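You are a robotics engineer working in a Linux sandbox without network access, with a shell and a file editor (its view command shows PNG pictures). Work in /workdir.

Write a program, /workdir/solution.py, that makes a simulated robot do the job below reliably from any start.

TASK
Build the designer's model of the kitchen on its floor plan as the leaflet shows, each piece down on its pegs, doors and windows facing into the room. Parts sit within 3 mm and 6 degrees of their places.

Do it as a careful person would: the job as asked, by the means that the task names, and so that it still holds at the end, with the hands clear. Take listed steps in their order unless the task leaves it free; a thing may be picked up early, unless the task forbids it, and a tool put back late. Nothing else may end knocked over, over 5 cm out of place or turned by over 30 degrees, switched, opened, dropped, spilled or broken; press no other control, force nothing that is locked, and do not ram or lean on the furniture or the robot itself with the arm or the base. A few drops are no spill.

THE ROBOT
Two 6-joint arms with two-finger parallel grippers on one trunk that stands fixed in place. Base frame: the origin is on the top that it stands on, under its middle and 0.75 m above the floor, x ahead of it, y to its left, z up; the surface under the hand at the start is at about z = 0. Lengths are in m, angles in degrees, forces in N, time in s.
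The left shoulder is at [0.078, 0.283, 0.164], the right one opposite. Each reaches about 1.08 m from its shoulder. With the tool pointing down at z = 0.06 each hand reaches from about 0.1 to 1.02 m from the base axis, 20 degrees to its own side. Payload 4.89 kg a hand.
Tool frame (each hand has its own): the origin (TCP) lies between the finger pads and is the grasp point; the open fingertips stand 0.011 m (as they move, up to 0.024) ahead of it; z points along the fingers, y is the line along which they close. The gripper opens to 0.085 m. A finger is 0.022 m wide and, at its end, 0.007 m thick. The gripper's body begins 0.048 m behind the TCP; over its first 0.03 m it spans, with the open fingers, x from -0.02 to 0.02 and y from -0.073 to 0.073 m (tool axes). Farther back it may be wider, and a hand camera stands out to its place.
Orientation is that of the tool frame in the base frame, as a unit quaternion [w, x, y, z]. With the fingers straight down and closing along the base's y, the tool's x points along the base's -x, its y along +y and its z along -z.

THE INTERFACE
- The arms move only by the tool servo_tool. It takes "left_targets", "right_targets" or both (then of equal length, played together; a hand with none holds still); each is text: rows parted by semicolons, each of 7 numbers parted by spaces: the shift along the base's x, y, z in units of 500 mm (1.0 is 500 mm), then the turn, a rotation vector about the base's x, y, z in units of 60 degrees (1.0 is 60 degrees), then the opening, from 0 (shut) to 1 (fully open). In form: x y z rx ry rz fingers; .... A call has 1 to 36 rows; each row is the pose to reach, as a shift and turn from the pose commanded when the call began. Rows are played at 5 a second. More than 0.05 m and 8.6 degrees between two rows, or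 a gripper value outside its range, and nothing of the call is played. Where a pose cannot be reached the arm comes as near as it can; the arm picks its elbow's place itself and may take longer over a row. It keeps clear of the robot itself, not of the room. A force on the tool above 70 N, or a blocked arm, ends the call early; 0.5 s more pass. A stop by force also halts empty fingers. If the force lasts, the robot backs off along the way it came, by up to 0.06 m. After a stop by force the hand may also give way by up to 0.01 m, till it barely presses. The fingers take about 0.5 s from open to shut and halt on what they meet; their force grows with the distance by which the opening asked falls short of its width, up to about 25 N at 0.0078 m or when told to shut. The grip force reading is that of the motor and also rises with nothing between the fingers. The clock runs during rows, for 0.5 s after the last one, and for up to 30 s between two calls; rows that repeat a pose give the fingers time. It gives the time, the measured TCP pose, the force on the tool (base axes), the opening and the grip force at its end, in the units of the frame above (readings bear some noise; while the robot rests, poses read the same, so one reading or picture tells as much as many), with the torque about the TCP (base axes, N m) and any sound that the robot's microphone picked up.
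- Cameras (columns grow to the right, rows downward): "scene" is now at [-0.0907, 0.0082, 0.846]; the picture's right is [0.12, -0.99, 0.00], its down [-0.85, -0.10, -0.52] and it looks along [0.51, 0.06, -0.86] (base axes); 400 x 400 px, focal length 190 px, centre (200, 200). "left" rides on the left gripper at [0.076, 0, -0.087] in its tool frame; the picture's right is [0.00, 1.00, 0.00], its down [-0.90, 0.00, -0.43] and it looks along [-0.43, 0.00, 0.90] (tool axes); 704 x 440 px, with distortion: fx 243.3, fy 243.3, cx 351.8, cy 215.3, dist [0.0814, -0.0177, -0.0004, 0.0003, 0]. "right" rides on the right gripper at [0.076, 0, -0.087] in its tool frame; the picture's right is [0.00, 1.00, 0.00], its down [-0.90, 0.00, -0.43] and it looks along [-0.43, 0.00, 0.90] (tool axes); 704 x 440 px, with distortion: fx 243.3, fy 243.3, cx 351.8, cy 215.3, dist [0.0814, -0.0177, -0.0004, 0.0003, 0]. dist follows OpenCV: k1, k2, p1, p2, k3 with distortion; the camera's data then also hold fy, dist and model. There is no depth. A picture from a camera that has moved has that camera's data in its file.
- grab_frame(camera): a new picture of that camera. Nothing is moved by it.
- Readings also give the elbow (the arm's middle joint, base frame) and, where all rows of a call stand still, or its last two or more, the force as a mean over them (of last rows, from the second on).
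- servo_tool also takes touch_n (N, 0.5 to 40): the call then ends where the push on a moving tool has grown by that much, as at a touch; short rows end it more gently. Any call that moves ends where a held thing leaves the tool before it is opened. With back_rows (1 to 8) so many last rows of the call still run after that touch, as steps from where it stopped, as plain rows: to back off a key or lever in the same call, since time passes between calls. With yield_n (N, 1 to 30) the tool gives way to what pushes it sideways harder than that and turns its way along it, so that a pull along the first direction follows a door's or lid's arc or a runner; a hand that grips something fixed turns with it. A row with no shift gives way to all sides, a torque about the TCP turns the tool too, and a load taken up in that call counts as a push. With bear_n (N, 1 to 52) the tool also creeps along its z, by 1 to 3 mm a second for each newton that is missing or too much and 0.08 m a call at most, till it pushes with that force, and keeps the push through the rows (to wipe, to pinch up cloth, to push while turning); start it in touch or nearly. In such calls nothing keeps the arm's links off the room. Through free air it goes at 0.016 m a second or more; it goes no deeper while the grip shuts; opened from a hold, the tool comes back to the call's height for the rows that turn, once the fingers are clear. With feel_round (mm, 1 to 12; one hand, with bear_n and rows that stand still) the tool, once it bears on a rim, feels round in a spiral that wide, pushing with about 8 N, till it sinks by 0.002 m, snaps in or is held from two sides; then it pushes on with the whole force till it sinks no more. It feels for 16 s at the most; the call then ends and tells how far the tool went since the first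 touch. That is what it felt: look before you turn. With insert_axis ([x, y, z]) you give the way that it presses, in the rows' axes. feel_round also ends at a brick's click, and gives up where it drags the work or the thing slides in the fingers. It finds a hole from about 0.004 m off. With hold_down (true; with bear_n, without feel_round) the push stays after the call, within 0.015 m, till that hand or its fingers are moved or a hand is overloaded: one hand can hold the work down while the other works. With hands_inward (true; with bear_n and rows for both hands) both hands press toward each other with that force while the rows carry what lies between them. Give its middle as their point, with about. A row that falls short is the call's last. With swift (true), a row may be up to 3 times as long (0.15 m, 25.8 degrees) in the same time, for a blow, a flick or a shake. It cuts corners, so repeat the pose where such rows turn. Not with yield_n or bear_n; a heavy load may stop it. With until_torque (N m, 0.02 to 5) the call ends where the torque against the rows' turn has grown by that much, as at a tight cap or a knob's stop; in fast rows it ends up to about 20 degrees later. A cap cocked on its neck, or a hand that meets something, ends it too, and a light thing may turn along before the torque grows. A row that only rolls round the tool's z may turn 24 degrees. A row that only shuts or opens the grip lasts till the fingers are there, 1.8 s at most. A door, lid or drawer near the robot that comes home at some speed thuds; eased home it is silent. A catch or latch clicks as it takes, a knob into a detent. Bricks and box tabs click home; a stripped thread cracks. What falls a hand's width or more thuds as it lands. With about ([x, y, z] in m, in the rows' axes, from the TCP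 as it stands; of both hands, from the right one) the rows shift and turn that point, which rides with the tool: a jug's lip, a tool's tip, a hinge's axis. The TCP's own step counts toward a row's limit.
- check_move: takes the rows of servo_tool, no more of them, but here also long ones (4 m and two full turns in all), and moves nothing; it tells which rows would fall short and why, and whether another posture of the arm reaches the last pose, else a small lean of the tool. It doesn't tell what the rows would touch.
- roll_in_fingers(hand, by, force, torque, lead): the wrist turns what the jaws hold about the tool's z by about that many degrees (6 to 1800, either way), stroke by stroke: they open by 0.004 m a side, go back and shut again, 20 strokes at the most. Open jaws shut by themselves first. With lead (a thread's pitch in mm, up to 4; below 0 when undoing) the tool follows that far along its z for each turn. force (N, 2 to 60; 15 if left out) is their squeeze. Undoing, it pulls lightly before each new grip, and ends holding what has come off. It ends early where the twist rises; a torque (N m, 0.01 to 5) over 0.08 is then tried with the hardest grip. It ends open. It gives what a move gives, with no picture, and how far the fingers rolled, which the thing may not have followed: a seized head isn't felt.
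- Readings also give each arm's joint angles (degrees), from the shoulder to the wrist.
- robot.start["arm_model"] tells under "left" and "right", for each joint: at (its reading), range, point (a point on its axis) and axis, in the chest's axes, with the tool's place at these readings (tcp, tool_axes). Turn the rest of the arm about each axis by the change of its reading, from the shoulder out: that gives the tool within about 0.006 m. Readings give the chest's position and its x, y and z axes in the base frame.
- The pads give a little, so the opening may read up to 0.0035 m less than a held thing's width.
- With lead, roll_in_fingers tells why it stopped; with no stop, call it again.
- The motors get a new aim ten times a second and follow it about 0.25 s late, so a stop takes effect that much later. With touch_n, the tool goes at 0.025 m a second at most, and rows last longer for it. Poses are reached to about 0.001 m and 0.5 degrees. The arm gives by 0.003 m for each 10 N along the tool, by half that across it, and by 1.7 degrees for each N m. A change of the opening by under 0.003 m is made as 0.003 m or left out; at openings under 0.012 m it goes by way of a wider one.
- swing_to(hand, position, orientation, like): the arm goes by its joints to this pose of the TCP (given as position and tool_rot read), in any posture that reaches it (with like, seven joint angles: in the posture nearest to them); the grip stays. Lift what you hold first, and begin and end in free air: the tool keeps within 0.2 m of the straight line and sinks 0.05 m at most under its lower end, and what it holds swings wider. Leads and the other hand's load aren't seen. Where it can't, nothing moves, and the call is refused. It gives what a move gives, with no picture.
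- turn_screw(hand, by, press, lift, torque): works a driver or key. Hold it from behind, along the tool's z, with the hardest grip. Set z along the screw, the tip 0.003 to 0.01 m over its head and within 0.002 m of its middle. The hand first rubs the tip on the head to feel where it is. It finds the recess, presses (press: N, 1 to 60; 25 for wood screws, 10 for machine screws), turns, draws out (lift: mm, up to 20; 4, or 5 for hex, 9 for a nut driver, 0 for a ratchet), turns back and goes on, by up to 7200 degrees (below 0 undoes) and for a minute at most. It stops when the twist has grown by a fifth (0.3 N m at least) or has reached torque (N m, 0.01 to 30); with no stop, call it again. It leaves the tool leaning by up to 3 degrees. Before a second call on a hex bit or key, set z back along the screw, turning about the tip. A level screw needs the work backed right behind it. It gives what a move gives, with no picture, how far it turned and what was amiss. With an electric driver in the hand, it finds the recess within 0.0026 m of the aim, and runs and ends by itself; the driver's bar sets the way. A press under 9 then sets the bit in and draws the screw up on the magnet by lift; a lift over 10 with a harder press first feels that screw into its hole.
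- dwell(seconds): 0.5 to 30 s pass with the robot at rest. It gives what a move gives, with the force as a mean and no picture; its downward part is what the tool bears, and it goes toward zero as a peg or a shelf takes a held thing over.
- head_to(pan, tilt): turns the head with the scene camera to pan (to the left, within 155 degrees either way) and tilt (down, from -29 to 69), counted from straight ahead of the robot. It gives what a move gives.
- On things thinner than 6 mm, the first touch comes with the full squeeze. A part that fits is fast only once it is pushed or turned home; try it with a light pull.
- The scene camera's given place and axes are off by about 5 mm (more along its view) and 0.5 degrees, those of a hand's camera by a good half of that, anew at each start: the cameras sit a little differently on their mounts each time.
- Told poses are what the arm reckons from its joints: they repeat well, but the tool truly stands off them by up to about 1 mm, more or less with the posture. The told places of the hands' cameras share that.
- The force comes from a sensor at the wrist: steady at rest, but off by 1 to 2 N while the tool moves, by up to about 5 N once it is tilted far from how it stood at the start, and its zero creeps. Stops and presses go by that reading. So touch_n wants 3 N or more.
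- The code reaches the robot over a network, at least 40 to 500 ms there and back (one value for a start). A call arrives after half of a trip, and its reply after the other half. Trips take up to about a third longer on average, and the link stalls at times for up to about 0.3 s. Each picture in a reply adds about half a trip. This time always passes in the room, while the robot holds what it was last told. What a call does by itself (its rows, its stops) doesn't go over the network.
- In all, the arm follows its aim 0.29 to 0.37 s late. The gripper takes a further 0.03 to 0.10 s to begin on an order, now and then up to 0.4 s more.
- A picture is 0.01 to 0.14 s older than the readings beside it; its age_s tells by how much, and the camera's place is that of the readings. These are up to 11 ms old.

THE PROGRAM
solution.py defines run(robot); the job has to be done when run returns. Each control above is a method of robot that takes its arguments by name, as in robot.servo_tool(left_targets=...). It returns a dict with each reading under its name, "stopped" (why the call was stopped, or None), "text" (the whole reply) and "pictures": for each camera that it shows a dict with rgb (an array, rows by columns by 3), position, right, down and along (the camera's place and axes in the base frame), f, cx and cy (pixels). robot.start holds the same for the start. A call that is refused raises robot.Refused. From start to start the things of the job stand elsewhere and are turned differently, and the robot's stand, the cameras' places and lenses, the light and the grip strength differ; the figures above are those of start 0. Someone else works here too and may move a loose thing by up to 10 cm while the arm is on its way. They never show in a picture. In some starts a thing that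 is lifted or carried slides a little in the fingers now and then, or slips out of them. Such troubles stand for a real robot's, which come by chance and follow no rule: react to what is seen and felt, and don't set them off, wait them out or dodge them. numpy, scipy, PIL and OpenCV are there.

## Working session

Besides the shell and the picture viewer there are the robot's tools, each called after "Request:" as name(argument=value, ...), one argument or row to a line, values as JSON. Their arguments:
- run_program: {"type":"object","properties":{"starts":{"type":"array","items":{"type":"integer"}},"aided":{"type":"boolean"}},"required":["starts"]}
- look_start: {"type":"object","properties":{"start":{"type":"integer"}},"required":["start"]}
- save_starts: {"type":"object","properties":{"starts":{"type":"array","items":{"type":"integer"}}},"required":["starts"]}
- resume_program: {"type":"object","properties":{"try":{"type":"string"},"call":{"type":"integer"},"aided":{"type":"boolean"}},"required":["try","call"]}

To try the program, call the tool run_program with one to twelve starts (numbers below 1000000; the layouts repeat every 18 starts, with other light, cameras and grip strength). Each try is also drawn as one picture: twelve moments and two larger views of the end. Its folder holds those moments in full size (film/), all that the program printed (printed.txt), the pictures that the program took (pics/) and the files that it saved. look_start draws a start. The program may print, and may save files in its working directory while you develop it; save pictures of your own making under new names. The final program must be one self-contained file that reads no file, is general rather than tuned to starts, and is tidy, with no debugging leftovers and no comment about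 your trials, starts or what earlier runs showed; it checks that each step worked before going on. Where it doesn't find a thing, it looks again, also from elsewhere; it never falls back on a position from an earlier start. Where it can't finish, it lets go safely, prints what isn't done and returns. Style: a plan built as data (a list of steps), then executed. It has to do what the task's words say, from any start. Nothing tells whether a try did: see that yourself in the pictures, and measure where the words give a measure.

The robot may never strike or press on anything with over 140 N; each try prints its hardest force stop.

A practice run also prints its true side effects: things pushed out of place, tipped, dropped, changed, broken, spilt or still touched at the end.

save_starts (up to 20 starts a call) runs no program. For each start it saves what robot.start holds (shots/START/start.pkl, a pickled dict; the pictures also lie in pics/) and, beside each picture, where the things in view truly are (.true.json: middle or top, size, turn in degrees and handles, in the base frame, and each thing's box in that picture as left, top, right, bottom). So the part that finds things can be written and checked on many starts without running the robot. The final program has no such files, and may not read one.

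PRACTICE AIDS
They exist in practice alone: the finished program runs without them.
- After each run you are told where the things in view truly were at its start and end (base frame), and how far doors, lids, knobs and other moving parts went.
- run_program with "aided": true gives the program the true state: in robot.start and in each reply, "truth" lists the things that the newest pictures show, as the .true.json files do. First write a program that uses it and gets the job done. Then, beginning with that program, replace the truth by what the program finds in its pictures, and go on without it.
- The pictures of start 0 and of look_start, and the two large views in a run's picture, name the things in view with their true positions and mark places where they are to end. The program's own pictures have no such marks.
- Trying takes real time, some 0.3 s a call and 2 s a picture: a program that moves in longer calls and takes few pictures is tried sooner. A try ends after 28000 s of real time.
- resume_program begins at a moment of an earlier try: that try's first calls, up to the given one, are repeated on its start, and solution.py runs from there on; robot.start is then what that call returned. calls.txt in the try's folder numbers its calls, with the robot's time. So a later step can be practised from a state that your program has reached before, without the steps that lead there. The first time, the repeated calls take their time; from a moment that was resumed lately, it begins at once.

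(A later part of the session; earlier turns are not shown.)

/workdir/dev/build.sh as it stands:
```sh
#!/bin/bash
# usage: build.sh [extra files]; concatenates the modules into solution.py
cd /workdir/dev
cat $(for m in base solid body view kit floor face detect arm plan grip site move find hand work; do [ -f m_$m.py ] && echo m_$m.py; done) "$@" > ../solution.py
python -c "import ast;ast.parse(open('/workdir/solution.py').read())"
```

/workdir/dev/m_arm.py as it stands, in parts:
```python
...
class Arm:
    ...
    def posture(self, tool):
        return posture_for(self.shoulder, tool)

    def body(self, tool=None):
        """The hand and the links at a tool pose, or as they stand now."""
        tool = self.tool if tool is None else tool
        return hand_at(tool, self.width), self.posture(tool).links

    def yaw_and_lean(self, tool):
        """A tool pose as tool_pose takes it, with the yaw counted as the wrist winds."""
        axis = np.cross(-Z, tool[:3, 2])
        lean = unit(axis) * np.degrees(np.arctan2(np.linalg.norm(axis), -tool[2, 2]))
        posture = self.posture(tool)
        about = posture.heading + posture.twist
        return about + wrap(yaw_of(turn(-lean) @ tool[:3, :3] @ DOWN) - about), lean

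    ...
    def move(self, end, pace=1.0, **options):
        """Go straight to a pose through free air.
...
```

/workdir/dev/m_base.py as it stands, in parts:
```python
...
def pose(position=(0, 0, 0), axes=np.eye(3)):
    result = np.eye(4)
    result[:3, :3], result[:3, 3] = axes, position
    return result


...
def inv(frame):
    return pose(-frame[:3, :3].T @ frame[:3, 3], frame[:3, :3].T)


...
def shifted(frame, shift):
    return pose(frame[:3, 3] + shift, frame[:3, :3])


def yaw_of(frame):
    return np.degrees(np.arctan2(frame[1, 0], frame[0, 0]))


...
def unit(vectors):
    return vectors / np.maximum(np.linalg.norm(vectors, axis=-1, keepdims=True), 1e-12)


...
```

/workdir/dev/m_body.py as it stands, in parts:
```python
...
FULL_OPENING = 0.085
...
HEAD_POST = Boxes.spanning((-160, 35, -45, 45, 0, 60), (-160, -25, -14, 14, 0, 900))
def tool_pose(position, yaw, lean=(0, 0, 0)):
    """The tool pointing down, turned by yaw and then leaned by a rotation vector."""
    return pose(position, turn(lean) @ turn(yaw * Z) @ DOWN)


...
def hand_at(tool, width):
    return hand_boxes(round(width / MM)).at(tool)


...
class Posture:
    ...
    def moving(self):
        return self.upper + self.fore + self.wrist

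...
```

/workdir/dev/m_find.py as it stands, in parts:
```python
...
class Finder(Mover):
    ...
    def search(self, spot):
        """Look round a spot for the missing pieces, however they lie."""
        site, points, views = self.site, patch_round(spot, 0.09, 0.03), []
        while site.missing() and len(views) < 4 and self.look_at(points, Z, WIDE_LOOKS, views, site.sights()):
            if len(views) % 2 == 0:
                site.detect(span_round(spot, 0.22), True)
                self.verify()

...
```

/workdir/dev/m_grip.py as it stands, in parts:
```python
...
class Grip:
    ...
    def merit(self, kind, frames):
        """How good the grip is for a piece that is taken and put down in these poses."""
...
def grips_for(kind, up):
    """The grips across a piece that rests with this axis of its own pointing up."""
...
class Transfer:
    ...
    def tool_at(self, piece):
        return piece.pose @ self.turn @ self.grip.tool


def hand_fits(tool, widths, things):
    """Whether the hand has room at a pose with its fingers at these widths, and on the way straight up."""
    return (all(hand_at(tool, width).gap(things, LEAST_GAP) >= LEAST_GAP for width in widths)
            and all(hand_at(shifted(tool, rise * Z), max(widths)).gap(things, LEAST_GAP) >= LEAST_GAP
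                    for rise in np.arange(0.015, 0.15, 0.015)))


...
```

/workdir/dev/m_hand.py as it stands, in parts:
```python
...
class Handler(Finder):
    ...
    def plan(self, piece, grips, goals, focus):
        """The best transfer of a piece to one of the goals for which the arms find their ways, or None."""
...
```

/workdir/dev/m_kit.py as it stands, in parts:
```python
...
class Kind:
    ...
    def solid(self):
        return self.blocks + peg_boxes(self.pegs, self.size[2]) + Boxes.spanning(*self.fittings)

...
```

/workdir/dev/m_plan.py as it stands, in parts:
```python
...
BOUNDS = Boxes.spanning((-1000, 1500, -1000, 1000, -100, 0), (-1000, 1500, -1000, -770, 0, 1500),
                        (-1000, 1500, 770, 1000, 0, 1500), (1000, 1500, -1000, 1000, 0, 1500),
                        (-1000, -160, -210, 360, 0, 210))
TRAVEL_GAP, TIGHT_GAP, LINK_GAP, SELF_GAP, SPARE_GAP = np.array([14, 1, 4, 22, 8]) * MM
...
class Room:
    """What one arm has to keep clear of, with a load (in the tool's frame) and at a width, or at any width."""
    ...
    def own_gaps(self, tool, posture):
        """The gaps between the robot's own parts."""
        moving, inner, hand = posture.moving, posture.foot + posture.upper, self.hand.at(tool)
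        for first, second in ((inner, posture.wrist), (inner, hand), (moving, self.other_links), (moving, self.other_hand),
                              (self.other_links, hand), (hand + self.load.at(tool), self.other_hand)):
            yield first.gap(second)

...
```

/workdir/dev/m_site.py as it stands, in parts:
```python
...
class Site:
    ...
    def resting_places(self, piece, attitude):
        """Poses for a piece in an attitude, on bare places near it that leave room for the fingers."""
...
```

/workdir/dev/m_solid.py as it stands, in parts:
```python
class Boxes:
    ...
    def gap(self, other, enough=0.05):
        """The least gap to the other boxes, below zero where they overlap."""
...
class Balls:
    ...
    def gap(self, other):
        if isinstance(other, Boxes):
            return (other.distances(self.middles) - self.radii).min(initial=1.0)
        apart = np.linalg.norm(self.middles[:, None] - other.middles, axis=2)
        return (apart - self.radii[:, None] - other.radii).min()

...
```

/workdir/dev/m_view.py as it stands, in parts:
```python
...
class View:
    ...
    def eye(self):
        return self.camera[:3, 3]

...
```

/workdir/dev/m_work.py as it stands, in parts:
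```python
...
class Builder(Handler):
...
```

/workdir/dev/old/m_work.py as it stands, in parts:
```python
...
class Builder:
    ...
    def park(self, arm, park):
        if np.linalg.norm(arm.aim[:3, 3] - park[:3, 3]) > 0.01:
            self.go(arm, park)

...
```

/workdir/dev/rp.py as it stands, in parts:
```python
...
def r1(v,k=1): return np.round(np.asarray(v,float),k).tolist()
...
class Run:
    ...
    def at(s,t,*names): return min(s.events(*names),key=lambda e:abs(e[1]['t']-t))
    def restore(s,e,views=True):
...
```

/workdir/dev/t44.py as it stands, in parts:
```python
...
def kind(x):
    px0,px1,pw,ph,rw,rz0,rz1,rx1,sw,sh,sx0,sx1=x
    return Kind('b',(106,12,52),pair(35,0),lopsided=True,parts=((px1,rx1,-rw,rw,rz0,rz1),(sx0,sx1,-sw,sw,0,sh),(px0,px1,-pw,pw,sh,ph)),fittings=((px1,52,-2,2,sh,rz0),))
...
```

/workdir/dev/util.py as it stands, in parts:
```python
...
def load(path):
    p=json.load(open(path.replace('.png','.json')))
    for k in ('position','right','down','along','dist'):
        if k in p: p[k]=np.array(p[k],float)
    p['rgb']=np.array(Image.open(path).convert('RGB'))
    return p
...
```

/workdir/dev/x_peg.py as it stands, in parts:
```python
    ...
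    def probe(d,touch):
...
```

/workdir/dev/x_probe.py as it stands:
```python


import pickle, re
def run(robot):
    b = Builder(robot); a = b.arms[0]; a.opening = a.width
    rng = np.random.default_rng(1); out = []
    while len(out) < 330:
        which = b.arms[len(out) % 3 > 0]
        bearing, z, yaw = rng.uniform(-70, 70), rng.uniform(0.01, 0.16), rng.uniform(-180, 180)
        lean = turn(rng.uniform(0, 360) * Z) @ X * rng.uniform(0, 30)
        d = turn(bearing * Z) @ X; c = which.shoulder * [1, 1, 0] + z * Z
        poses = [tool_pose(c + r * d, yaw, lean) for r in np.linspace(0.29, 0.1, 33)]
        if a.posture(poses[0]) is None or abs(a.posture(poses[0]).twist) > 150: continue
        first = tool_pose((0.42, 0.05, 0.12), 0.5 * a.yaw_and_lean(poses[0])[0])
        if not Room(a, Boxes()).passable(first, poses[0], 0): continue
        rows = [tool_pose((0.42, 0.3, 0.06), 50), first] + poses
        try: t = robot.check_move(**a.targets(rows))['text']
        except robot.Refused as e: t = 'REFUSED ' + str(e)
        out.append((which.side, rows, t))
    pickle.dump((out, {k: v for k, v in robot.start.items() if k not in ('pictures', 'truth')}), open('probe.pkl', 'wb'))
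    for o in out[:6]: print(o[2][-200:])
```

Request:
resume_program(
  try="020_start22",
  call=559,
)

```text
start 22: the program ran to its end; ended at 1277 s after 330 calls; force stops 0; side effects: none; picture: runs/022_start22/film.png
truly, at the start (base frame, m): model floor middle [0.362, 0.054, 0.013], turned -91.0 degrees; model drawer chest middle [0.138, -0.238, 0.028], turned -44.0 degrees; model beadboard niche middle [0.299, -0.186, 0.017], turned 90.0 degrees; model china cupboard middle [0.388, -0.244, 0.024], turned -60.0 degrees; model pantry middle [0.405, -0.318, 0.066], turned -75.0 degrees; model pantry middle [0.578, -0.265, 0.066], turned 138.0 degrees; model crown molding middle [0.253, -0.263, 0.006], turned -90.0 degrees; model fridge middle [0.632, 0.312, 0.052], turned 90.0 degrees; model fridge cupboard middle [0.626, 0.443, 0.016], turned 61.0 degrees; model island base middle [0.33, 0.361, 0.025], turned 178.0 degrees; model sink unit middle [0.507, 0.328, 0.024], turned -122.0 degrees; model sink counter middle [0.403, 0.366, 0.012], turned 175.0 degrees; model microwave middle [0.569, -0.381, 0.009], turned -99.0 degrees; model pedal bin middle [0.3, -0.291, 0.012], turned -16.0 degrees; model hutch wall middle [0.442, 0.543, 0.078], turned 2.0 degrees; model arch middle [0.444, 0.493, 0.078], turned 2.0 degrees
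truly, at the end (base frame, m): model floor middle [0.362, 0.054, 0.013], turned -91.0 degrees; model drawer chest middle [0.456, -0.037, 0.048], turned -91.0 degrees; model china cupboard middle [0.462, -0.037, 0.121], turned -91.0 degrees; model pantry middle [0.457, 0.017, 0.086], turned -91.0 degrees; model pantry middle [0.456, -0.092, 0.086], turned -91.0 degrees; model crown molding middle [0.456, -0.037, 0.151], turned -91.0 degrees; model fridge middle [0.453, 0.058, 0.072], turned -91.0 degrees; model fridge cupboard middle [0.453, 0.058, 0.134], turned -91.0 degrees; model island base middle [0.308, 0.087, 0.045], turned -91.0 degrees; model island top middle [0.195, 0.356, 0.005], turned -34.0 degrees; model sink unit middle [0.313, 0.195, 0.044], turned -91.0 degrees; model sink counter middle [0.403, 0.366, 0.012], turned 175.0 degrees; model microwave middle [0.569, -0.381, 0.009], turned -99.0 degrees; model hutch wall middle [0.442, 0.543, 0.078], turned 2.0 degrees; model arch middle [0.444, 0.493, 0.078], turned 2.0 degrees; model patio door wall middle [0.339, -0.388, 0.071], turned -86.0 degrees
, 18, 19, 20, 21, 22, 23, 24, 25, 26, 27, 28, 29, 30, 31, 32, 33, 34, 35 (row 2: the arm would meet the other arm; short by 0.256 m and 113.0 degrees; no clear posture reaches the last pose from here)
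7, 18, 19, 20, 21, 22, 23, 24, 25, 26, 27, 28, 29, 30, 31, 32, 33, 34, 35 (row 2: the arm would meet the other arm; short by 0.256 m and 15.0 degrees; no clear posture reaches the last pose from here)
7, 18, 19, 20, 21, 22, 23, 24, 25, 26, 27, 28, 29, 30, 31, 32, 33, 34, 35 (row 2: the arm would meet the other arm; short by 0.256 m and 25.0 degrees; no clear posture reaches the last pose from here)
17, 18, 19, 20, 21, 22, 23, 24, 25, 26, 27, 28, 29, 30, 31, 32, 33, 34, 35 (row 2: the arm would meet the other arm; short by 0.256 m and 1.0 degrees; no clear posture reaches the last pose from here)
 2, 3, 19, 20, 21, 22, 23, 24, 25, 26, 27, 28, 29, 30, 31, 32, 33, 34, 35 (row 2: the arm would meet the other arm; short by 0.256 m and 35.0 degrees; no clear posture reaches the last pose from here)
right hand would fall short: row 2, 3, 27, 28, 29, 30, 31, 32, 33, 34, 35 (row 2: the arm would meet the other arm; short by 0.256 m and 27.0 degrees; no clear posture reaches the last pose from here)
```

```bash
cd /workdir; python - <<'E'
import re
s=open('dev/x_probe.py').read()
s=s.replace("    rng =","    b.arms[1].move(tool_pose((0.44, 0.55, 0.36), 0)); a.move(shifted(a.aim, (0.06, 0.0, 0.08))); a.move(shifted(a.aim, (0.03, 0, 0.07))); a.move(tool_pose((0.33, 0.2, 0.22), 40)); a.move(tool_pose((0.36, 0, 0.24), 0))\n    rng =")
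s=s.replace("first = tool_pose((0.42, 0.05, 0.12), 0.5 * a.yaw_and_lean(poses[0])[0])","first = tool_pose((0.38, 0.02, 0.12), 0.5 * a.yaw_and_lean(poses[0])[0])")
s=s.replace("rows = [tool_pose((0.42, 0.3, 0.06), 50), first] + poses","rows = [first] + poses")
s=s.replace("{k: v for k, v in robot.start.items() if k not in ('pictures', 'truth')}","{**{k: v for k, v in robot.start.items() if k not in ('pictures', 'truth')}, **{k: v for k, v in a.reading.items() if k not in ('pictures', 'truth')}}")
open('dev/x_probe.py','w').write(s)
E
dev/build.sh x_probe.py
```

```text
(no output)
```

Request:
resume_program(
  try="020_start22",
  call=559,
)

```text
start 22: the program crashed; ended at 1233 s after 2 calls; force stops 0; side effects: none; picture: runs/023_start22/film.png
truly, at the start (base frame, m): model floor middle [0.362, 0.054, 0.013], turned -91.0 degrees; model drawer chest middle [0.138, -0.238, 0.028], turned -44.0 degrees; model beadboard niche middle [0.299, -0.186, 0.017], turned 90.0 degrees; model china cupboard middle [0.388, -0.244, 0.024], turned -60.0 degrees; model pantry middle [0.405, -0.318, 0.066], turned -75.0 degrees; model pantry middle [0.578, -0.265, 0.066], turned 138.0 degrees; model crown molding middle [0.253, -0.263, 0.006], turned -90.0 degrees; model fridge middle [0.632, 0.312, 0.052], turned 90.0 degrees; model fridge cupboard middle [0.626, 0.443, 0.016], turned 61.0 degrees; model island base middle [0.33, 0.361, 0.025], turned 178.0 degrees; model sink unit middle [0.507, 0.328, 0.024], turned -122.0 degrees; model sink counter middle [0.403, 0.366, 0.012], turned 175.0 degrees; model microwave middle [0.569, -0.381, 0.009], turned -99.0 degrees; model pedal bin middle [0.3, -0.291, 0.012], turned -16.0 degrees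; model hutch wall middle [0.442, 0.543, 0.078], turned 2.0 degrees; model arch middle [0.444, 0.493, 0.078], turned 2.0 degrees
truly, at the end (base frame, m): model floor middle [0.362, 0.054, 0.013], turned -91.0 degrees; model drawer chest middle [0.456, -0.037, 0.048], turned -91.0 degrees; model china cupboard middle [0.462, -0.037, 0.121], turned -91.0 degrees; model pantry middle [0.457, 0.017, 0.086], turned -91.0 degrees; model pantry middle [0.456, -0.092, 0.086], turned -91.0 degrees; model crown molding middle [0.456, -0.037, 0.151], turned -91.0 degrees; model fridge middle [0.453, 0.058, 0.072], turned -91.0 degrees; model fridge cupboard middle [0.453, 0.058, 0.134], turned -91.0 degrees; model island base middle [0.308, 0.087, 0.045], turned -91.0 degrees; model island top middle [0.195, 0.356, 0.005], turned -34.0 degrees; model sink unit middle [0.313, 0.195, 0.044], turned -91.0 degrees; model sink counter middle [0.403, 0.366, 0.012], turned 175.0 degrees; model microwave middle [0.569, -0.381, 0.009], turned -99.0 degrees; model hutch wall middle [0.442, 0.543, 0.078], turned 2.0 degrees; model arch middle [0.444, 0.493, 0.078], turned 2.0 degrees; model patio door wall middle [0.339, -0.388, 0.071], turned -86.0 degrees
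Traceback (most recent call last):
  File "solution.py", line 2382, in run
    b.arms[1].move(tool_pose((0.44, 0.55, 0.36), 0)); a.move(shifted(a.aim, (0.06, 0.0, 0.08))); a.move(shifted(a.aim, (0.03, 0, 0.07))); a.move(tool_pose((0.33, 0.2, 0.22), 40)); a.move(tool_pose((0.36, 0, 0.24), 0))
    ~~~~~~~~~~~~~~^^^^^^^^^^^^^^^^^^^^^^^^^^^^^^^^^^
  File "solution.py", line 1189, in move
    raise Trouble(f"the {self.side} arm fell short")
<run_path>.Trouble: the left arm fell short
```

```bash
cd /workdir; python - <<'E'
s=open('dev/x_probe.py').read()
i=s.index("    b.arms[1].move("); j=s.index("    rng =")
s=s[:i]+"    b.arms[1].move(tool_pose((0.44, 0.55, 0.36), 0)); a.move(tool_pose((0.36, 0, 0.24), 0))\n"+s[j:]
open('dev/x_probe.py','w').write(s)
E
dev/build.sh x_probe.py
```

```text
(no output)
```

Request:
run_program(
  starts=[22],
  aided=true,
)

```text
start 22: the program crashed; ended at 2 s after 2 calls; force stops 0; side effects: none; picture: runs/024_start22/film.png
truly, at the start (base frame, m): model floor middle [0.362, 0.054, 0.013], turned -91.0 degrees; model drawer chest middle [0.138, -0.238, 0.028], turned -44.0 degrees; model beadboard niche middle [0.299, -0.186, 0.017], turned 90.0 degrees; model china cupboard middle [0.388, -0.244, 0.024], turned -60.0 degrees; model pantry middle [0.405, -0.318, 0.066], turned -75.0 degrees; model pantry middle [0.578, -0.265, 0.066], turned 138.0 degrees; model crown molding middle [0.253, -0.263, 0.006], turned -90.0 degrees; model fridge middle [0.632, 0.312, 0.052], turned 90.0 degrees; model fridge cupboard middle [0.626, 0.443, 0.016], turned 61.0 degrees; model island base middle [0.33, 0.361, 0.025], turned 178.0 degrees; model sink unit middle [0.507, 0.328, 0.024], turned -122.0 degrees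; model sink counter middle [0.403, 0.366, 0.012], turned 175.0 degrees; model microwave middle [0.569, -0.381, 0.009], turned -99.0 degrees; model pedal bin middle [0.3, -0.291, 0.012], turned -16.0 degrees; model hutch wall middle [0.442, 0.543, 0.078], turned 2.0 degrees; model arch middle [0.444, 0.493, 0.078], turned 2.0 degrees
truly, at the end (base frame, m): model floor middle [0.362, 0.054, 0.013], turned -91.0 degrees; model drawer chest middle [0.138, -0.238, 0.028], turned -44.0 degrees; model beadboard niche middle [0.299, -0.186, 0.017], turned 90.0 degrees; model china cupboard middle [0.388, -0.244, 0.024], turned -60.0 degrees; model pantry middle [0.405, -0.318, 0.066], turned -75.0 degrees; model pantry middle [0.578, -0.265, 0.066], turned 138.0 degrees; model crown molding middle [0.253, -0.263, 0.006], turned -90.0 degrees; model fridge middle [0.632, 0.312, 0.052], turned 90.0 degrees; model fridge cupboard middle [0.626, 0.443, 0.016], turned 61.0 degrees; model island base middle [0.33, 0.361, 0.025], turned 178.0 degrees; model sink unit middle [0.507, 0.328, 0.024], turned -122.0 degrees; model sink counter middle [0.403, 0.366, 0.012], turned 175.0 degrees; model microwave middle [0.569, -0.381, 0.009], turned -99.0 degrees; model pedal bin middle [0.3, -0.291, 0.012], turned -16.0 degrees; model hutch wall middle [0.442, 0.543, 0.078], turned 2.0 degrees; model arch middle [0.444, 0.493, 0.078], turned 2.0 degrees
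Traceback (most recent call last):
  File "solution.py", line 2382, in run
    b.arms[1].move(tool_pose((0.44, 0.55, 0.36), 0)); a.move(tool_pose((0.36, 0, 0.24), 0))
                                                      ~~~~~~^^^^^^^^^^^^^^^^^^^^^^^^^^^^^^^
  File "solution.py", line 1179, in move
    stopped = self.play(poses + [end], **options)
  File "solution.py", line 1163, in play
    self.reading = self.robot.servo_tool(**self.targets(poses[:count]), **options)
                   ~~~~~~~~~~~~~~~~~~~~~^^^^^^^^^^^^^^^^^^^^^^^^^^^^^^^^^^^^^^^^^^
Refused: 1.002353 is not a number from 0 to 1
```

```bash
cd /workdir; sed -i 's/; a.opening = a.width//' dev/x_probe.py; dev/build.sh x_probe.py
```

```text
(no output)
```

Request:
run_program(
  starts=[22],
  aided=true,
)

```text
start 22: the program ran to its end; ended at 52 s after 332 calls; force stops 0; side effects: none; picture: runs/025_start22/film.png
truly, at the start (base frame, m): model floor middle [0.362, 0.054, 0.013], turned -91.0 degrees; model drawer chest middle [0.138, -0.238, 0.028], turned -44.0 degrees; model beadboard niche middle [0.299, -0.186, 0.017], turned 90.0 degrees; model china cupboard middle [0.388, -0.244, 0.024], turned -60.0 degrees; model pantry middle [0.405, -0.318, 0.066], turned -75.0 degrees; model pantry middle [0.578, -0.265, 0.066], turned 138.0 degrees; model crown molding middle [0.253, -0.263, 0.006], turned -90.0 degrees; model fridge middle [0.632, 0.312, 0.052], turned 90.0 degrees; model fridge cupboard middle [0.626, 0.443, 0.016], turned 61.0 degrees; model island base middle [0.33, 0.361, 0.025], turned 178.0 degrees; model sink unit middle [0.507, 0.328, 0.024], turned -122.0 degrees; model sink counter middle [0.403, 0.366, 0.012], turned 175.0 degrees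; model microwave middle [0.569, -0.381, 0.009], turned -99.0 degrees; model pedal bin middle [0.3, -0.291, 0.012], turned -16.0 degrees; model hutch wall middle [0.442, 0.543, 0.078], turned 2.0 degrees; model arch middle [0.444, 0.493, 0.078], turned 2.0 degrees
truly, at the end (base frame, m): model floor middle [0.362, 0.054, 0.013], turned -91.0 degrees; model drawer chest middle [0.138, -0.238, 0.028], turned -44.0 degrees; model beadboard niche middle [0.299, -0.186, 0.017], turned 90.0 degrees; model china cupboard middle [0.388, -0.244, 0.024], turned -60.0 degrees; model pantry middle [0.405, -0.318, 0.066], turned -75.0 degrees; model pantry middle [0.578, -0.265, 0.066], turned 138.0 degrees; model crown molding middle [0.253, -0.263, 0.006], turned -90.0 degrees; model fridge middle [0.632, 0.312, 0.052], turned 90.0 degrees; model fridge cupboard middle [0.626, 0.443, 0.016], turned 61.0 degrees; model island base middle [0.33, 0.361, 0.025], turned 178.0 degrees; model island top middle [0.195, 0.356, 0.005], turned -34.0 degrees; model sink unit middle [0.507, 0.328, 0.024], turned -122.0 degrees; model sink counter middle [0.403, 0.366, 0.012], turned 175.0 degrees; model microwave middle [0.569, -0.381, 0.009], turned -99.0 degrees; model pedal bin middle [0.3, -0.291, 0.012], turned -16.0 degrees; model hutch wall middle [0.442, 0.543, 0.078], turned 2.0 degrees
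17, 18, 19, 20, 21, 22, 23, 24, 25, 26, 27, 28, 29, 30, 31, 32, 33, 34 (row 14: the arm would meet the robot's body; short by 0.008 m and 0.0 degrees; no clear posture reaches the last pose from here)
6, 17, 18, 19, 20, 21, 22, 23, 24, 25, 26, 27, 28, 29, 30, 31, 32, 33, 34 (row 14: the arm would meet the other arm; short by 0.004 m and 0.0 degrees; no clear posture reaches the last pose from here)
t: row 18, 19, 20, 21, 22, 23, 24, 25, 26, 27, 28, 29, 30, 31, 32, 33, 34 (row 18: the arm would meet the other arm; short by 0.004 m and 0.0 degrees; no clear posture reaches the last pose from here)
17, 18, 19, 20, 21, 22, 23, 24, 25, 26, 27, 28, 29, 30, 31, 32, 33, 34 (row 17: the arm would meet the robot's body; short by 0.007 m and 0.0 degrees; no clear posture reaches the last pose from here)
ght hand would fall short: row 24, 25, 26, 27, 28, 29, 30, 31, 32, 33, 34 (row 24: the arm would meet the other arm; short by 0.005 m and 0.0 degrees; no clear posture reaches the last pose from here)
16, 17, 18, 19, 20, 21, 22, 23, 24, 25, 26, 27, 28, 29, 30, 31, 32, 33, 34 (row 6: the arm would meet the other arm; short by 0.009 m and 0.0 degrees; no clear posture reaches the last pose from here)
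```

```bash
cd /workdir; cat dev/m_solid.py | sed -n 1,95p; cat > dev/t85.py <<'E'
from dv import *
import re
out,st=pickle.load(open('/workdir/runs/025_start22/probe.pkl','rb'))
class R: start={**pickle.load(open('/workdir/shots/0/start.pkl','rb')),**st}
b=Builder(R); a,l=b.arms
oh,ol=l.body(); op=l.posture(l.tool)
rows_=[]
for side,rows,t in out:
    m=re.search(r'\(row (\d+): ([^;]*); short by ([\d.]+)',t)
    if not m: continue
    k=int(m[1])-1
    if k<3: continue
    tool=rows[k].copy(); d=unit(rows[k-1][:3,3]-rows[k][:3,3]); tool[:3,3]+=d*float(m[3])
    p=a.posture(tool)
    if p is None: rows_.append((side,m[2],None,tool)); continue
    h=hand_at(tool,FULL_OPENING)
    g=dict(f_foot=op.foot.gap(h[:12]),b_foot=op.foot.gap(h[12:-2]),c_foot=op.foot.gap(h[-2:]),h_up=op.moving.gap(h),w_foot=op.foot.gap(p.moving),w_up=op.moving.gap(p.moving),w_oh=p.moving.gap(oh),
       own_f=(p.foot).gap(h[:12]),own_b=p.foot.gap(h[12:-2]),own_c=p.foot.gap(h[-2:]),own_uh=p.upper.gap(h),own_w=(p.foot+p.upper).gap(p.wrist))
    rows_.append((side,m[2],g,tool))
import collections
D=collections.defaultdict(list)
for side,why,g,tool in rows_:
    if g is None: D[(side,why,'none')].append(0); continue
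    k=min(g,key=g.get); D[(side,why,k)].append(round(g[k]*1000))
for k,v in sorted(D.items()): print(k,len(v),np.percentile(v,[0,10,50,90,100]).round())
pickle.dump(rows_,open('/workdir/dev/selfgap.pkl','wb'))
E
python dev/t85.py
```

```text
class Boxes:
    """A set of turned boxes: their middles, axes and half sizes."""

    def __init__(self, middles=(), axes=(), halves=()):
        self.middles = np.reshape(middles, (-1, 3))
        self.axes = np.reshape(axes, (-1, 3, 3))
        self.halves = np.reshape(halves, (-1, 3))

    @classmethod
    def spanning(cls, *spans):
        """Boxes from (x0, x1, y0, y1, z0, z1), given in mm."""
        ends = np.reshape(spans, (-1, 3, 2)) * MM
        return cls(ends.mean(2), [np.eye(3)] * len(ends), np.ptp(ends, axis=2) / 2)

    def __len__(self):
        return len(self.middles)

    def __add__(self, other):
        return Boxes(*(np.concatenate([getattr(self, name), getattr(other, name)])
                       for name in ("middles", "axes", "halves")))

    def __getitem__(self, index):
        return Boxes(self.middles[index], self.axes[index], self.halves[index])

    def at(self, frame):
        return Boxes(apply(frame, self.middles), frame[:3, :3] @ self.axes, self.halves)

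    def grown(self, margin):
        return Boxes(self.middles, self.axes, self.halves + margin)

    def widened(self, margin):
        """The boxes grown sideways only."""
        return Boxes(self.middles, self.axes, self.halves + margin * np.sqrt(np.maximum(1 - self.axes[:, 2] ** 2, 0)))

    def corners(self):
        signs = np.array(list(itertools.product((-1, 1), repeat=3)))
        return self.middles[:, None] + (signs * self.halves[:, None]) @ self.axes.transpose(0, 2, 1)

    def distances(self, points):
        """Distance of each point from each box, as boxes by points."""
        local = (np.reshape(points, (1, -1, 3)) - self.middles[:, None]) @ self.axes
        return np.linalg.norm(np.maximum(np.abs(local) - self.halves[:, None], 0), axis=2)

    def hide(self, eye, points):
        """Which of the points lie behind or inside a box, as seen from the eye."""
        origin = (eye - self.middles)[:, None] @ self.axes
        ways = (points - eye) @ self.axes + 1e-12
        near = (-np.sign(ways) * self.halves[:, None] - origin) / ways
        far = (np.sign(ways) * self.halves[:, None] - origin) / ways
        enter, leave = near.max(2), far.min(2)
        return ((enter < leave) & (enter < 1) & (leave > 0)).any(0)

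    def gap(self, other, enough=0.05):
        """The least gap to the other boxes, below zero where they overlap."""
        if not len(self) or not len(other):
            return enough
        reach = np.linalg.norm(self.halves, axis=1)
        theirs, mine = np.nonzero(other.distances(self.middles) - reach < enough)
        if not len(mine):
            return enough
        first, second = self.axes[mine].transpose(0, 2, 1), other.axes[theirs].transpose(0, 2, 1)
        crossed = unit(np.cross(first[:, :, None], second[:, None]).reshape(-1, 9, 3))
        ways = np.concatenate([first, second, crossed], axis=1)
        apart = np.abs(ways @ (other.middles[theirs] - self.middles[mine])[:, :, None])
        apart -= np.abs(ways @ self.axes[mine]) @ self.halves[mine][:, :, None]
        apart -= np.abs(ways @ other.axes[theirs]) @ other.halves[theirs][:, :, None]
        apart[np.linalg.norm(ways, axis=2) < 0.5] = -np.inf
        return min(enough, apart.max(axis=1).min())


@dataclass
class Balls:
    """A set of balls, which stands for the round links of an arm."""
    middles: np.ndarray
    radii: np.ndarray

    def __add__(self, other):
        return Balls(np.vstack([self.middles, other.middles]), np.r_[self.radii, other.radii])

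    def gap(self, other):
        if isinstance(other, Boxes):
            return (other.distances(self.middles) - self.radii).min(initial=1.0)
        apart = np.linalg.norm(self.middles[:, None] - other.middles, axis=2)
        return (apart - self.radii[:, None] - other.radii).min()

    def hide(self, eye, points):
        ways, offsets = unit(points - eye), self.middles - eye
        along = ways @ offsets.T
        aside = (offsets ** 2).sum(1) - along ** 2
        before = along < np.linalg.norm(points - eye, axis=1)[:, None]
        return ((aside < self.radii ** 2) & (along > 0) & before).any(1)
('left', 'the arm would meet the other arm', 'h_up') 161 [ 1.  5. 14. 23. 28.]
('left', 'the arm would meet the other arm', 'w_up') 39 [-12.  -9.  12.  20.  25.]
('left', "the arm would meet the robot's body", 'w_up') 1 [1. 1. 1. 1. 1.]
('right', "the arm would meet the robot's body", 'own_f') 2 [14. 14. 16. 18. 19.]
('right', "the arm would meet the robot's body", 'own_uh') 77 [ 4. 12. 22. 30. 46.]
('right', "the arm would meet the robot's body", 'own_w') 23 [10. 14. 18. 29. 35.]
```

```bash
cd /workdir; cat > dev/t86.py <<'E'
from rp import *
r=Run('020_start22'); e=r.at(1210,'approach'); b=r.restore(e,False); a=b.by['right']; l=b.by['left']
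T=np.array([[-0.548,-0.828,-0.116,0.22],[-0.809,0.56,-0.176,0.393],[0.211,-0.003,-0.977,0.052],[0,0,0,1]])
for z in (0.052,0.04,0.037,0.03,0.013):
    T[2,3]=z; p=a.posture(T); print(z,p.heading,[round(1000*p.moving.gap(HEAD_POST[i:i+1]),1) for i in (0,1)])
out,st=pickle.load(open('/workdir/runs/025_start22/probe.pkl','rb'))
for side,why,g,tool in pickle.load(open('/workdir/dev/selfgap.pkl','rb')):
    if side=='left' and 'body' in why: p=a.posture(tool); print(r1(tool[:3,3],3),p.heading,p.moving.gap(HEAD_POST))
# all grips for the island top
site=b.site; piece=[p for p in site.loose if p.kind.name=='island top'][0]; print(piece.middle,yaw_of(piece.pose),piece.kind.size)
things=site.things(piece); n=collections.Counter()
for g in grips_for(piece.kind,tuple(Z)):
    tool=piece.pose@g.tool
    for arm in b.arms:
        p=arm.posture(tool)
        if not hand_fits(tool,(g.width,g.width+0.006),things+BOUNDS): why='hand'
        elif p is None: why='none'
        elif abs(p.twist)>170: why='twist'
        elif p.moving.gap(things+BOUNDS)<LINK_GAP: why='links'
        else:
            gs=max((np.array(list(Room(arm,things,park).own_gaps(tool,p))) for park in arm.other.parks),key=min)
            why='own%d'%gs.argmin() if gs.min()<SELF_GAP else 'ok'
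            if why=='ok' or gs.min()>0.012: print(arm.side,r1(g.contact*1000,0),'twist %.0f head %.0f'%(p.twist,p.heading),'lean',r1(arm.yaw_and_lean(tool)[1],0),r1(gs*1000,0),'post %.0f'%(p.moving.gap(HEAD_POST)*1000),'merit %.2f'%g.merit(piece.kind,(piece.pose,piece.pose)))
        n[arm.side,why]+=1
print(n)
E
python dev/t86.py | tail -70
```

```text
right [0.0, 53.0, 8.0] twist -16 head 71 lean [-0.0, -0.0, 0.0] [146.0, 410.0, 24.0, 163.0, 12.0, 50.0] post 18 merit -0.31
right [0.0, 53.0, 7.0] twist -16 head 71 lean [-0.0, -0.0, 0.0] [146.0, 410.0, 24.0, 164.0, 12.0, 50.0] post 17 merit -0.17
right [0.0, 53.0, 6.0] twist -16 head 71 lean [-0.0, -0.0, 0.0] [146.0, 410.0, 24.0, 165.0, 12.0, 50.0] post 17 merit -0.01
right [0.0, -38.0, 8.0] twist -13 head 69 lean [-10.0, 7.0, 0.0] [146.0, 351.0, 64.0, 77.0, 29.0, 50.0] post 5 merit -0.69
right [0.0, -38.0, 8.0] twist -13 head 69 lean [-10.0, 7.0, 0.0] [146.0, 351.0, 64.0, 78.0, 29.0, 50.0] post 5 merit -0.47
right [0.0, -37.0, 7.0] twist -13 head 69 lean [-10.0, 7.0, 0.0] [146.0, 351.0, 64.0, 79.0, 29.0, 50.0] post 5 merit -0.25
right [0.0, -43.0, 8.0] twist -13 head 69 lean [-10.0, 7.0, 0.0] [146.0, 349.0, 68.0, 76.0, 33.0, 50.0] post 7 merit -0.71
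right [0.0, -43.0, 8.0] twist -13 head 69 lean [-10.0, 7.0, 0.0] [146.0, 349.0, 67.0, 76.0, 33.0, 50.0] post 7 merit -0.49
right [0.0, -42.0, 7.0] twist -13 head 69 lean [-10.0, 7.0, 0.0] [146.0, 349.0, 67.0, 77.0, 33.0, 50.0] post 7 merit -0.27
right [0.0, -48.0, 8.0] twist -13 head 69 lean [-10.0, 7.0, 0.0] [146.0, 347.0, 71.0, 74.0, 36.0, 50.0] post 9 merit -0.74
right [0.0, -48.0, 8.0] twist -13 head 69 lean [-10.0, 7.0, 0.0] [146.0, 347.0, 71.0, 75.0, 36.0, 50.0] post 9 merit -0.51
right [0.0, -47.0, 7.0] twist -13 head 69 lean [-10.0, 7.0, 0.0] [146.0, 347.0, 70.0, 75.0, 36.0, 50.0] post 9 merit -0.29
right [0.0, -53.0, 8.0] twist -13 head 69 lean [-10.0, 7.0, 0.0] [146.0, 344.0, 74.0, 72.0, 39.0, 50.0] post 11 merit -0.76
right [0.0, -53.0, 8.0] twist -13 head 69 lean [-10.0, 7.0, 0.0] [146.0, 344.0, 74.0, 73.0, 39.0, 50.0] post 11 merit -0.52
right [0.0, -52.0, 7.0] twist -13 head 69 lean [-10.0, 7.0, 0.0] [146.0, 345.0, 74.0, 74.0, 39.0, 50.0] post 11 merit -0.31
right [0.0, -55.0, 8.0] twist -12 head 69 lean [-10.0, 7.0, 0.0] [146.0, 342.0, 78.0, 72.0, 43.0, 50.0] post 12 merit -0.58
right [0.0, -54.0, 7.0] twist -12 head 69 lean [-10.0, 7.0, 0.0] [146.0, 342.0, 77.0, 73.0, 43.0, 50.0] post 12 merit -0.36
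right [0.0, -57.0, 8.0] twist -12 head 68 lean [-10.0, 7.0, 0.0] [146.0, 339.0, 81.0, 70.0, 47.0, 50.0] post 14 merit -0.43
right [0.0, 4.0, 8.0] twist -12 head 69 lean [-18.0, 12.0, 0.0] [146.0, 328.0, 64.0, 75.0, 13.0, 50.0] post 6 merit -0.02
right [0.0, 6.0, 7.0] twist -12 head 69 lean [-18.0, 12.0, 0.0] [146.0, 328.0, 64.0, 76.0, 13.0, 50.0] post 6 merit 0.17
right [0.0, -1.0, 8.0] twist -12 head 69 lean [-18.0, 12.0, 0.0] [146.0, 326.0, 66.0, 73.0, 15.0, 50.0] post 8 merit 0.10
right [0.0, 1.0, 7.0] twist -12 head 69 lean [-18.0, 12.0, 0.0] [146.0, 326.0, 66.0, 74.0, 15.0, 50.0] post 8 merit 0.31
right [0.0, -6.0, 8.0] twist -12 head 69 lean [-18.0, 12.0, 0.0] [146.0, 323.0, 69.0, 72.0, 17.0, 50.0] post 9 merit -0.05
right [0.0, -4.0, 7.0] twist -12 head 69 lean [-18.0, 12.0, 0.0] [146.0, 324.0, 69.0, 72.0, 17.0, 50.0] post 9 merit 0.20
right [0.0, -11.0, 8.0] twist -12 head 69 lean [-18.0, 12.0, 0.0] [146.0, 321.0, 71.0, 70.0, 19.0, 50.0] post 11 merit -0.20
right [0.0, -9.0, 7.0] twist -12 head 69 lean [-18.0, 12.0, 0.0] [146.0, 321.0, 71.0, 71.0, 19.0, 50.0] post 11 merit 0.06
right [0.0, -16.0, 8.0] twist -12 head 69 lean [-18.0, 12.0, 0.0] [146.0, 318.0, 74.0, 68.0, 21.0, 50.0] post 13 merit -0.35
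right [0.0, -14.0, 7.0] twist -12 head 69 lean [-18.0, 12.0, 0.0] [146.0, 318.0, 74.0, 69.0, 21.0, 50.0] post 13 merit -0.09
right [0.0, -21.0, 8.0] twist -12 head 68 lean [-18.0, 12.0, 0.0] [146.0, 315.0, 77.0, 65.0, 24.0, 50.0] post 15 merit -0.50
right [0.0, -19.0, 7.0] twist -12 head 68 lean [-18.0, 12.0, 0.0] [146.0, 315.0, 77.0, 66.0, 24.0, 50.0] post 15 merit -0.24
right [0.0, -26.0, 8.0] twist -12 head 68 lean [-18.0, 12.0, 0.0] [146.0, 311.0, 80.0, 63.0, 27.0, 50.0] post 17 merit -0.65
right [0.0, -24.0, 7.0] twist -12 head 68 lean [-18.0, 12.0, 0.0] [146.0, 311.0, 80.0, 64.0, 27.0, 50.0] post 17 merit -0.38
right [0.0, 53.0, 7.0] twist -15 head 76 lean [37.0, -25.0, 0.0] [146.0, 390.0, 61.0, 435.0, 16.0, 50.0] post 11 merit -1.93
right [0.0, 53.0, 8.0] twist 164 head 71 lean [-0.0, -0.0, 0.0] [146.0, 420.0, 25.0, 162.0, 12.0, 50.0] post 18 merit -0.52
right [0.0, 53.0, 8.0] twist 164 head 71 lean [-0.0, -0.0, 0.0] [146.0, 420.0, 24.0, 163.0, 12.0, 50.0] post 18 merit -0.31
right [0.0, 53.0, 7.0] twist 164 head 71 lean [-0.0, -0.0, 0.0] [146.0, 420.0, 24.0, 164.0, 12.0, 50.0] post 17 merit -0.17
right [0.0, 53.0, 6.0] twist 164 head 71 lean [-0.0, -0.0, 0.0] [146.0, 420.0, 24.0, 165.0, 12.0, 50.0] post 17 merit -0.01
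right [0.0, 56.0, 8.0] twist 164 head 72 lean [-0.0, -0.0, 0.0] [146.0, 420.0, 23.0, 165.0, 14.0, 50.0] post 20 merit -0.38
right [0.0, 56.0, 7.0] twist 164 head 72 lean [-0.0, -0.0, 0.0] [146.0, 420.0, 23.0, 166.0, 14.0, 50.0] post 20 merit -0.25
right [0.0, 56.0, 6.0] twist 164 head 72 lean [-0.0, -0.0, 0.0] [146.0, 421.0, 23.0, 167.0, 14.0, 50.0] post 19 merit -0.08
right [0.0, -57.0, 8.0] twist 168 head 68 lean [-10.0, 7.0, 0.0] [146.0, 375.0, 48.0, 66.0, 47.0, 50.0] post 14 merit -0.43
right [0.0, -55.0, 8.0] twist 168 head 69 lean [-10.0, 7.0, 0.0] [146.0, 377.0, 44.0, 69.0, 43.0, 50.0] post 12 merit -0.58
right [0.0, -54.0, 7.0] twist 168 head 69 lean [-10.0, 7.0, 0.0] [146.0, 377.0, 44.0, 70.0, 43.0, 50.0] post 12 merit -0.36
right [0.0, -53.0, 8.0] twist 167 head 69 lean [-10.0, 7.0, 0.0] [146.0, 379.0, 41.0, 72.0, 39.0, 50.0] post 11 merit -0.76
right [0.0, -53.0, 8.0] twist 167 head 69 lean [-10.0, 7.0, 0.0] [146.0, 379.0, 41.0, 73.0, 39.0, 50.0] post 11 merit -0.52
right [0.0, -52.0, 7.0] twist 167 head 69 lean [-10.0, 7.0, 0.0] [146.0, 380.0, 40.0, 74.0, 39.0, 50.0] post 11 merit -0.31
right [0.0, -48.0, 8.0] twist 167 head 69 lean [-10.0, 7.0, 0.0] [146.0, 381.0, 37.0, 76.0, 36.0, 50.0] post 9 merit -0.74
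right [0.0, -48.0, 8.0] twist 167 head 69 lean [-10.0, 7.0, 0.0] [146.0, 381.0, 37.0, 77.0, 36.0, 50.0] post 9 merit -0.51
right [0.0, -47.0, 7.0] twist 167 head 69 lean [-10.0, 7.0, 0.0] [146.0, 382.0, 37.0, 78.0, 36.0, 50.0] post 9 merit -0.29
right [0.0, -43.0, 8.0] twist 167 head 69 lean [-10.0, 7.0, 0.0] [146.0, 383.0, 34.0, 80.0, 33.0, 50.0] post 7 merit -0.71
right [0.0, -43.0, 8.0] twist 167 head 69 lean [-10.0, 7.0, 0.0] [146.0, 383.0, 34.0, 81.0, 33.0, 50.0] post 7 merit -0.49
right [0.0, -42.0, 7.0] twist 167 head 69 lean [-10.0, 7.0, 0.0] [146.0, 384.0, 33.0, 82.0, 33.0, 50.0] post 7 merit -0.27
right [0.0, -38.0, 8.0] twist 167 head 69 lean [-10.0, 7.0, 0.0] [146.0, 385.0, 31.0, 84.0, 29.0, 50.0] post 5 merit -0.69
right [0.0, -38.0, 8.0] twist 167 head 69 lean [-10.0, 7.0, 0.0] [146.0, 385.0, 30.0, 85.0, 29.0, 50.0] post 5 merit -0.47
right [0.0, -37.0, 7.0] twist 167 head 69 lean [-10.0, 7.0, 0.0] [146.0, 386.0, 30.0, 86.0, 29.0, 50.0] post 5 merit -0.25
right [0.0, -26.0, 8.0] twist 168 head 68 lean [-18.0, 12.0, 0.0] [146.0, 348.0, 58.0, 56.0, 27.0, 50.0] post 17 merit -0.65
right [0.0, -24.0, 7.0] twist 168 head 68 lean [-18.0, 12.0, 0.0] [146.0, 348.0, 58.0, 56.0, 27.0, 50.0] post 17 merit -0.38
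right [0.0, -21.0, 8.0] twist 168 head 68 lean [-18.0, 12.0, 0.0] [146.0, 352.0, 54.0, 60.0, 24.0, 50.0] post 15 merit -0.50
right [0.0, -19.0, 7.0] twist 168 head 68 lean [-18.0, 12.0, 0.0] [146.0, 352.0, 54.0, 60.0, 24.0, 50.0] post 15 merit -0.24
right [0.0, -16.0, 8.0] twist 168 head 69 lean [-18.0, 12.0, 0.0] [146.0, 355.0, 51.0, 64.0, 21.0, 50.0] post 13 merit -0.35
right [0.0, -14.0, 7.0] twist 168 head 69 lean [-18.0, 12.0, 0.0] [146.0, 355.0, 50.0, 64.0, 21.0, 50.0] post 13 merit -0.09
right [0.0, -11.0, 8.0] twist 168 head 69 lean [-18.0, 12.0, 0.0] [146.0, 357.0, 47.0, 68.0, 19.0, 50.0] post 11 merit -0.20
right [0.0, -9.0, 7.0] twist 168 head 69 lean [-18.0, 12.0, 0.0] [146.0, 358.0, 46.0, 69.0, 19.0, 50.0] post 11 merit 0.06
right [0.0, -6.0, 8.0] twist 168 head 69 lean [-18.0, 12.0, 0.0] [146.0, 360.0, 43.0, 72.0, 17.0, 50.0] post 9 merit -0.05
right [0.0, -4.0, 7.0] twist 168 head 69 lean [-18.0, 12.0, 0.0] [146.0, 360.0, 43.0, 72.0, 17.0, 50.0] post 9 merit 0.20
right [0.0, -1.0, 8.0] twist 168 head 69 lean [-18.0, 12.0, 0.0] [146.0, 362.0, 39.0, 76.0, 15.0, 50.0] post 8 merit 0.10
right [0.0, 1.0, 7.0] twist 168 head 69 lean [-18.0, 12.0, 0.0] [146.0, 362.0, 39.0, 77.0, 15.0, 50.0] post 8 merit 0.31
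right [0.0, 4.0, 8.0] twist 168 head 69 lean [-18.0, 12.0, 0.0] [146.0, 364.0, 36.0, 80.0, 13.0, 50.0] post 6 merit -0.02
right [0.0, 6.0, 7.0] twist 168 head 69 lean [-18.0, 12.0, 0.0] [146.0, 364.0, 35.0, 81.0, 13.0, 50.0] post 6 merit 0.17
Counter({('left', 'none'): 636, ('right', 'links'): 418, ('right', 'own4'): 257, ('right', 'none'): 102, ('left', 'twist'): 100, ('left', 'own1'): 64, ('left', 'links'): 40, ('right', 'ok'): 38, ('right', 'own2'): 33, ('left', 'own0'): 8})
```

```bash
cd /workdir; python dev/t86.py | head -7 | cut -c1-200; grep -n "get to the" -B3 runs/020_start2/printed.txt | grep PICK | cut -c1-150;  grep -n "get to the" -B3 runs/018_start3/printed.txt | grep PICK | cut -c1-150; cat > dev/t87.py <<'E'
from rp import *
r=Run('020_start22'); e=r.at(1210,'approach'); b=r.restore(e,False); a=b.by['right']; l=b.by['left']
site=b.site; piece=[p for p in site.loose if p.kind.name=='island top'][0]
import time
print(r1(a.aim[:3,3],3),r1(l.aim[:3,3],3))
for k in range(8):
    t0=time.time(); goals=site.resting_places(piece,np.eye(3)); t=b.plan(piece,grips_for(piece.kind,tuple(Z)),goals,goals[0][:3,3])
    if not t: print('none',time.time()-t0); break
    tool=t.tool_at(piece); p=t.arm.posture(tool); print(t.arm.side,r1(t.grip.contact*1000,0),r1(t.arm.yaw_and_lean(tool)[1],0),'twist %.0f'%p.twist,'post %.0f'%(p.moving.gap(HEAD_POST)*1000),r1(t.park[:3,3],2),time.time()-t0)
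    b.shunned.append((t.arm,tool))
E
python dev/t87.py
```

```text
0.052 68.7953464025644 [np.float64(192.2), np.float64(6.0)]
0.04 68.7953464025644 [np.float64(190.6), np.float64(6.5)]
0.037 68.7953464025644 [np.float64(190.2), np.float64(6.6)]
0.03 68.7953464025644 [np.float64(189.1), np.float64(6.9)]
0.013 68.7953464025644 [np.float64(185.9), np.float64(7.8)]
[0.292, 0.379, 0.083] 69.35690487907122 0.005262862588620187
[0.19490286 0.35570299 0.00499987] 145.81800105075706 (55, 126, 10)
129- 1456 PICK island top right [0.2,0.35,0.0] w55 o71 contact [0.0,10.0,6.0] lean 0 merit 0.67
133- 1514 PICK island top right [0.2,0.35,0.0] w55 o71 contact [0.0,10.0,6.0] lean 0 merit 0.67
137- 1563 PICK island top right [0.2,0.35,0.0] w55 o71 contact [0.0,2.0,7.0] lean 12 merit 0.57
141- 1617 PICK island top right [0.2,0.35,0.0] w55 o71 contact [0.0,2.0,7.0] lean 12 merit 0.57
145- 1666 PICK island top right [0.2,0.35,0.0] w55 o71 contact [0.0,-1.0,7.0] lean 22 merit 0.31
149- 1723 PICK island top right [0.2,0.35,0.0] w55 o71 contact [0.0,-1.0,7.0] lean 22 merit 0.31
105- 1225 PICK island top left [0.19,0.35,0.0] w55 o71 contact [0.0,8.0,7.0] lean 45 merit -0.36
109- 1294 PICK island top left [0.19,0.35,0.0] w55 o71 contact [0.0,8.0,7.0] lean 45 merit -0.36
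[0.44, -0.42, 0.32] [0.237, 0.356, 0.09]
right [0.0, -42.0, 7.0] [-10.0, 7.0, 0.0] twist -13 post 7 [0.46, 0.3, 0.38] 14.972319841384888
right [0.0, -42.0, 7.0] [-10.0, 7.0, 0.0] twist 167 post 7 [0.46, 0.3, 0.38] 15.292367696762085
none 42.261619091033936Exception ignored on flushing sys.stdout:
BrokenPipeError: [Errno 32] Broken pipe
```

```bash
cd /workdir; cat > dev/t88.py <<'E'
from rp import *
r=Run('020_start22'); e=r.at(1210,'approach'); b=r.restore(e,False)
site=b.site; piece=[p for p in site.loose if p.kind.name=='island top'][0]; kind=piece.kind
things=site.things(piece)
print(len(site.resting_places(piece,np.eye(3))))
best={}
for g in grips_for(piece.kind,tuple(Z)):
    tool=piece.pose@g.tool
    if g.shallow>min(x.shallow for x in grips_for(piece.kind,tuple(Z)) if np.allclose(x.tool[:3,:3],g.tool[:3,:3]))+0.01: continue
    for arm in b.arms:
        p=arm.posture(tool)
        if p is None or not hand_fits(tool,(g.width,g.width+0.006),things+BOUNDS) or p.moving.gap(things+BOUNDS)<0.004: continue
        res=[]
        for park in arm.other.parks:
            laden=Room(arm,things,park,kind.solid.at(inv(g.tool)),g.width); empty=Room(arm,things,park)
            res.append((min(laden.own_gaps(tool,p)),min(empty.own_gaps(shifted(tool,0.055*Z),arm.posture(shifted(tool,0.055*Z)) or p)),(p.foot+p.upper+laden.other_links).gap(laden.load.at(tool))))
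        x=max(res,key=lambda v:min(v[:2]))
        if min(x[:2])>0.008 and (arm.side=='left' or p.moving.gap(HEAD_POST)>0.011): print(arm.side,r1(g.contact[1]*1000,0),'tw %.0f'%p.twist,'lean',r1(np.linalg.norm(arm.yaw_and_lean(tool)[1]),0),r1(np.array(x)*1000,0),'post %.0f'%(p.moving.gap(HEAD_POST)*1000),'m %.2f'%g.merit(kind,(piece.pose,piece.pose)))
E
python dev/t88.py | head -70
```

```text
72
right -54.0 tw -12 lean 12.0 [50.0, 43.0, 41.0] post 12 m -0.36
right -57.0 tw -12 lean 12.0 [50.0, 47.0, 41.0] post 14 m -0.43
right -9.0 tw -12 lean 22.0 [31.0, 19.0, 41.0] post 11 m 0.06
right -14.0 tw -12 lean 22.0 [33.0, 21.0, 41.0] post 13 m -0.09
right -19.0 tw -12 lean 22.0 [35.0, 24.0, 41.0] post 15 m -0.24
right -24.0 tw -12 lean 22.0 [38.0, 27.0, 41.0] post 17 m -0.38
right 38.0 tw -11 lean 33.0 [22.0, 10.0, 41.0] post 12 m -1.26
right 33.0 tw -11 lean 33.0 [24.0, 10.0, 41.0] post 14 m -1.23
right 28.0 tw -11 lean 33.0 [25.0, 11.0, 41.0] post 16 m -1.15
right 23.0 tw -11 lean 33.0 [26.0, 11.0, 41.0] post 18 m -0.99
right -57.0 tw 168 lean 12.0 [50.0, 47.0, 41.0] post 14 m -0.43
right -54.0 tw 168 lean 12.0 [44.0, 43.0, 41.0] post 12 m -0.36
left -57.0 tw -176 lean 22.0 [22.0, 13.0, 41.0] post 99 m -0.70
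left -54.0 tw -176 lean 22.0 [18.0, 9.0, 41.0] post 90 m -0.65
right -24.0 tw 168 lean 22.0 [38.0, 27.0, 41.0] post 17 m -0.38
right -19.0 tw 168 lean 22.0 [35.0, 24.0, 41.0] post 15 m -0.24
right -14.0 tw 168 lean 22.0 [33.0, 21.0, 41.0] post 13 m -0.09
right -9.0 tw 168 lean 22.0 [31.0, 19.0, 41.0] post 11 m 0.06
left -57.0 tw -177 lean 33.0 [36.0, 29.0, 41.0] post 185 m -1.38
left -52.0 tw -177 lean 33.0 [31.0, 25.0, 41.0] post 177 m -1.35
left -47.0 tw -177 lean 33.0 [27.0, 20.0, 41.0] post 170 m -1.32
left -42.0 tw -177 lean 33.0 [23.0, 15.0, 41.0] post 162 m -1.29
left -37.0 tw -177 lean 33.0 [19.0, 11.0, 41.0] post 154 m -1.26
right 23.0 tw 169 lean 33.0 [26.0, 11.0, 41.0] post 18 m -0.99
right 28.0 tw 169 lean 33.0 [25.0, 11.0, 41.0] post 16 m -1.15
right 33.0 tw 169 lean 33.0 [24.0, 10.0, 41.0] post 14 m -1.23
right 38.0 tw 169 lean 33.0 [22.0, 10.0, 41.0] post 12 m -1.26
left -28.0 tw -178 lean 45.0 [31.0, 23.0, 41.0] post 249 m -1.71
left -23.0 tw -178 lean 45.0 [27.0, 18.0, 41.0] post 243 m -1.55
left -18.0 tw -177 lean 45.0 [23.0, 13.0, 41.0] post 236 m -1.39
left -13.0 tw -177 lean 45.0 [19.0, 8.0, 41.0] post 230 m -1.23
```

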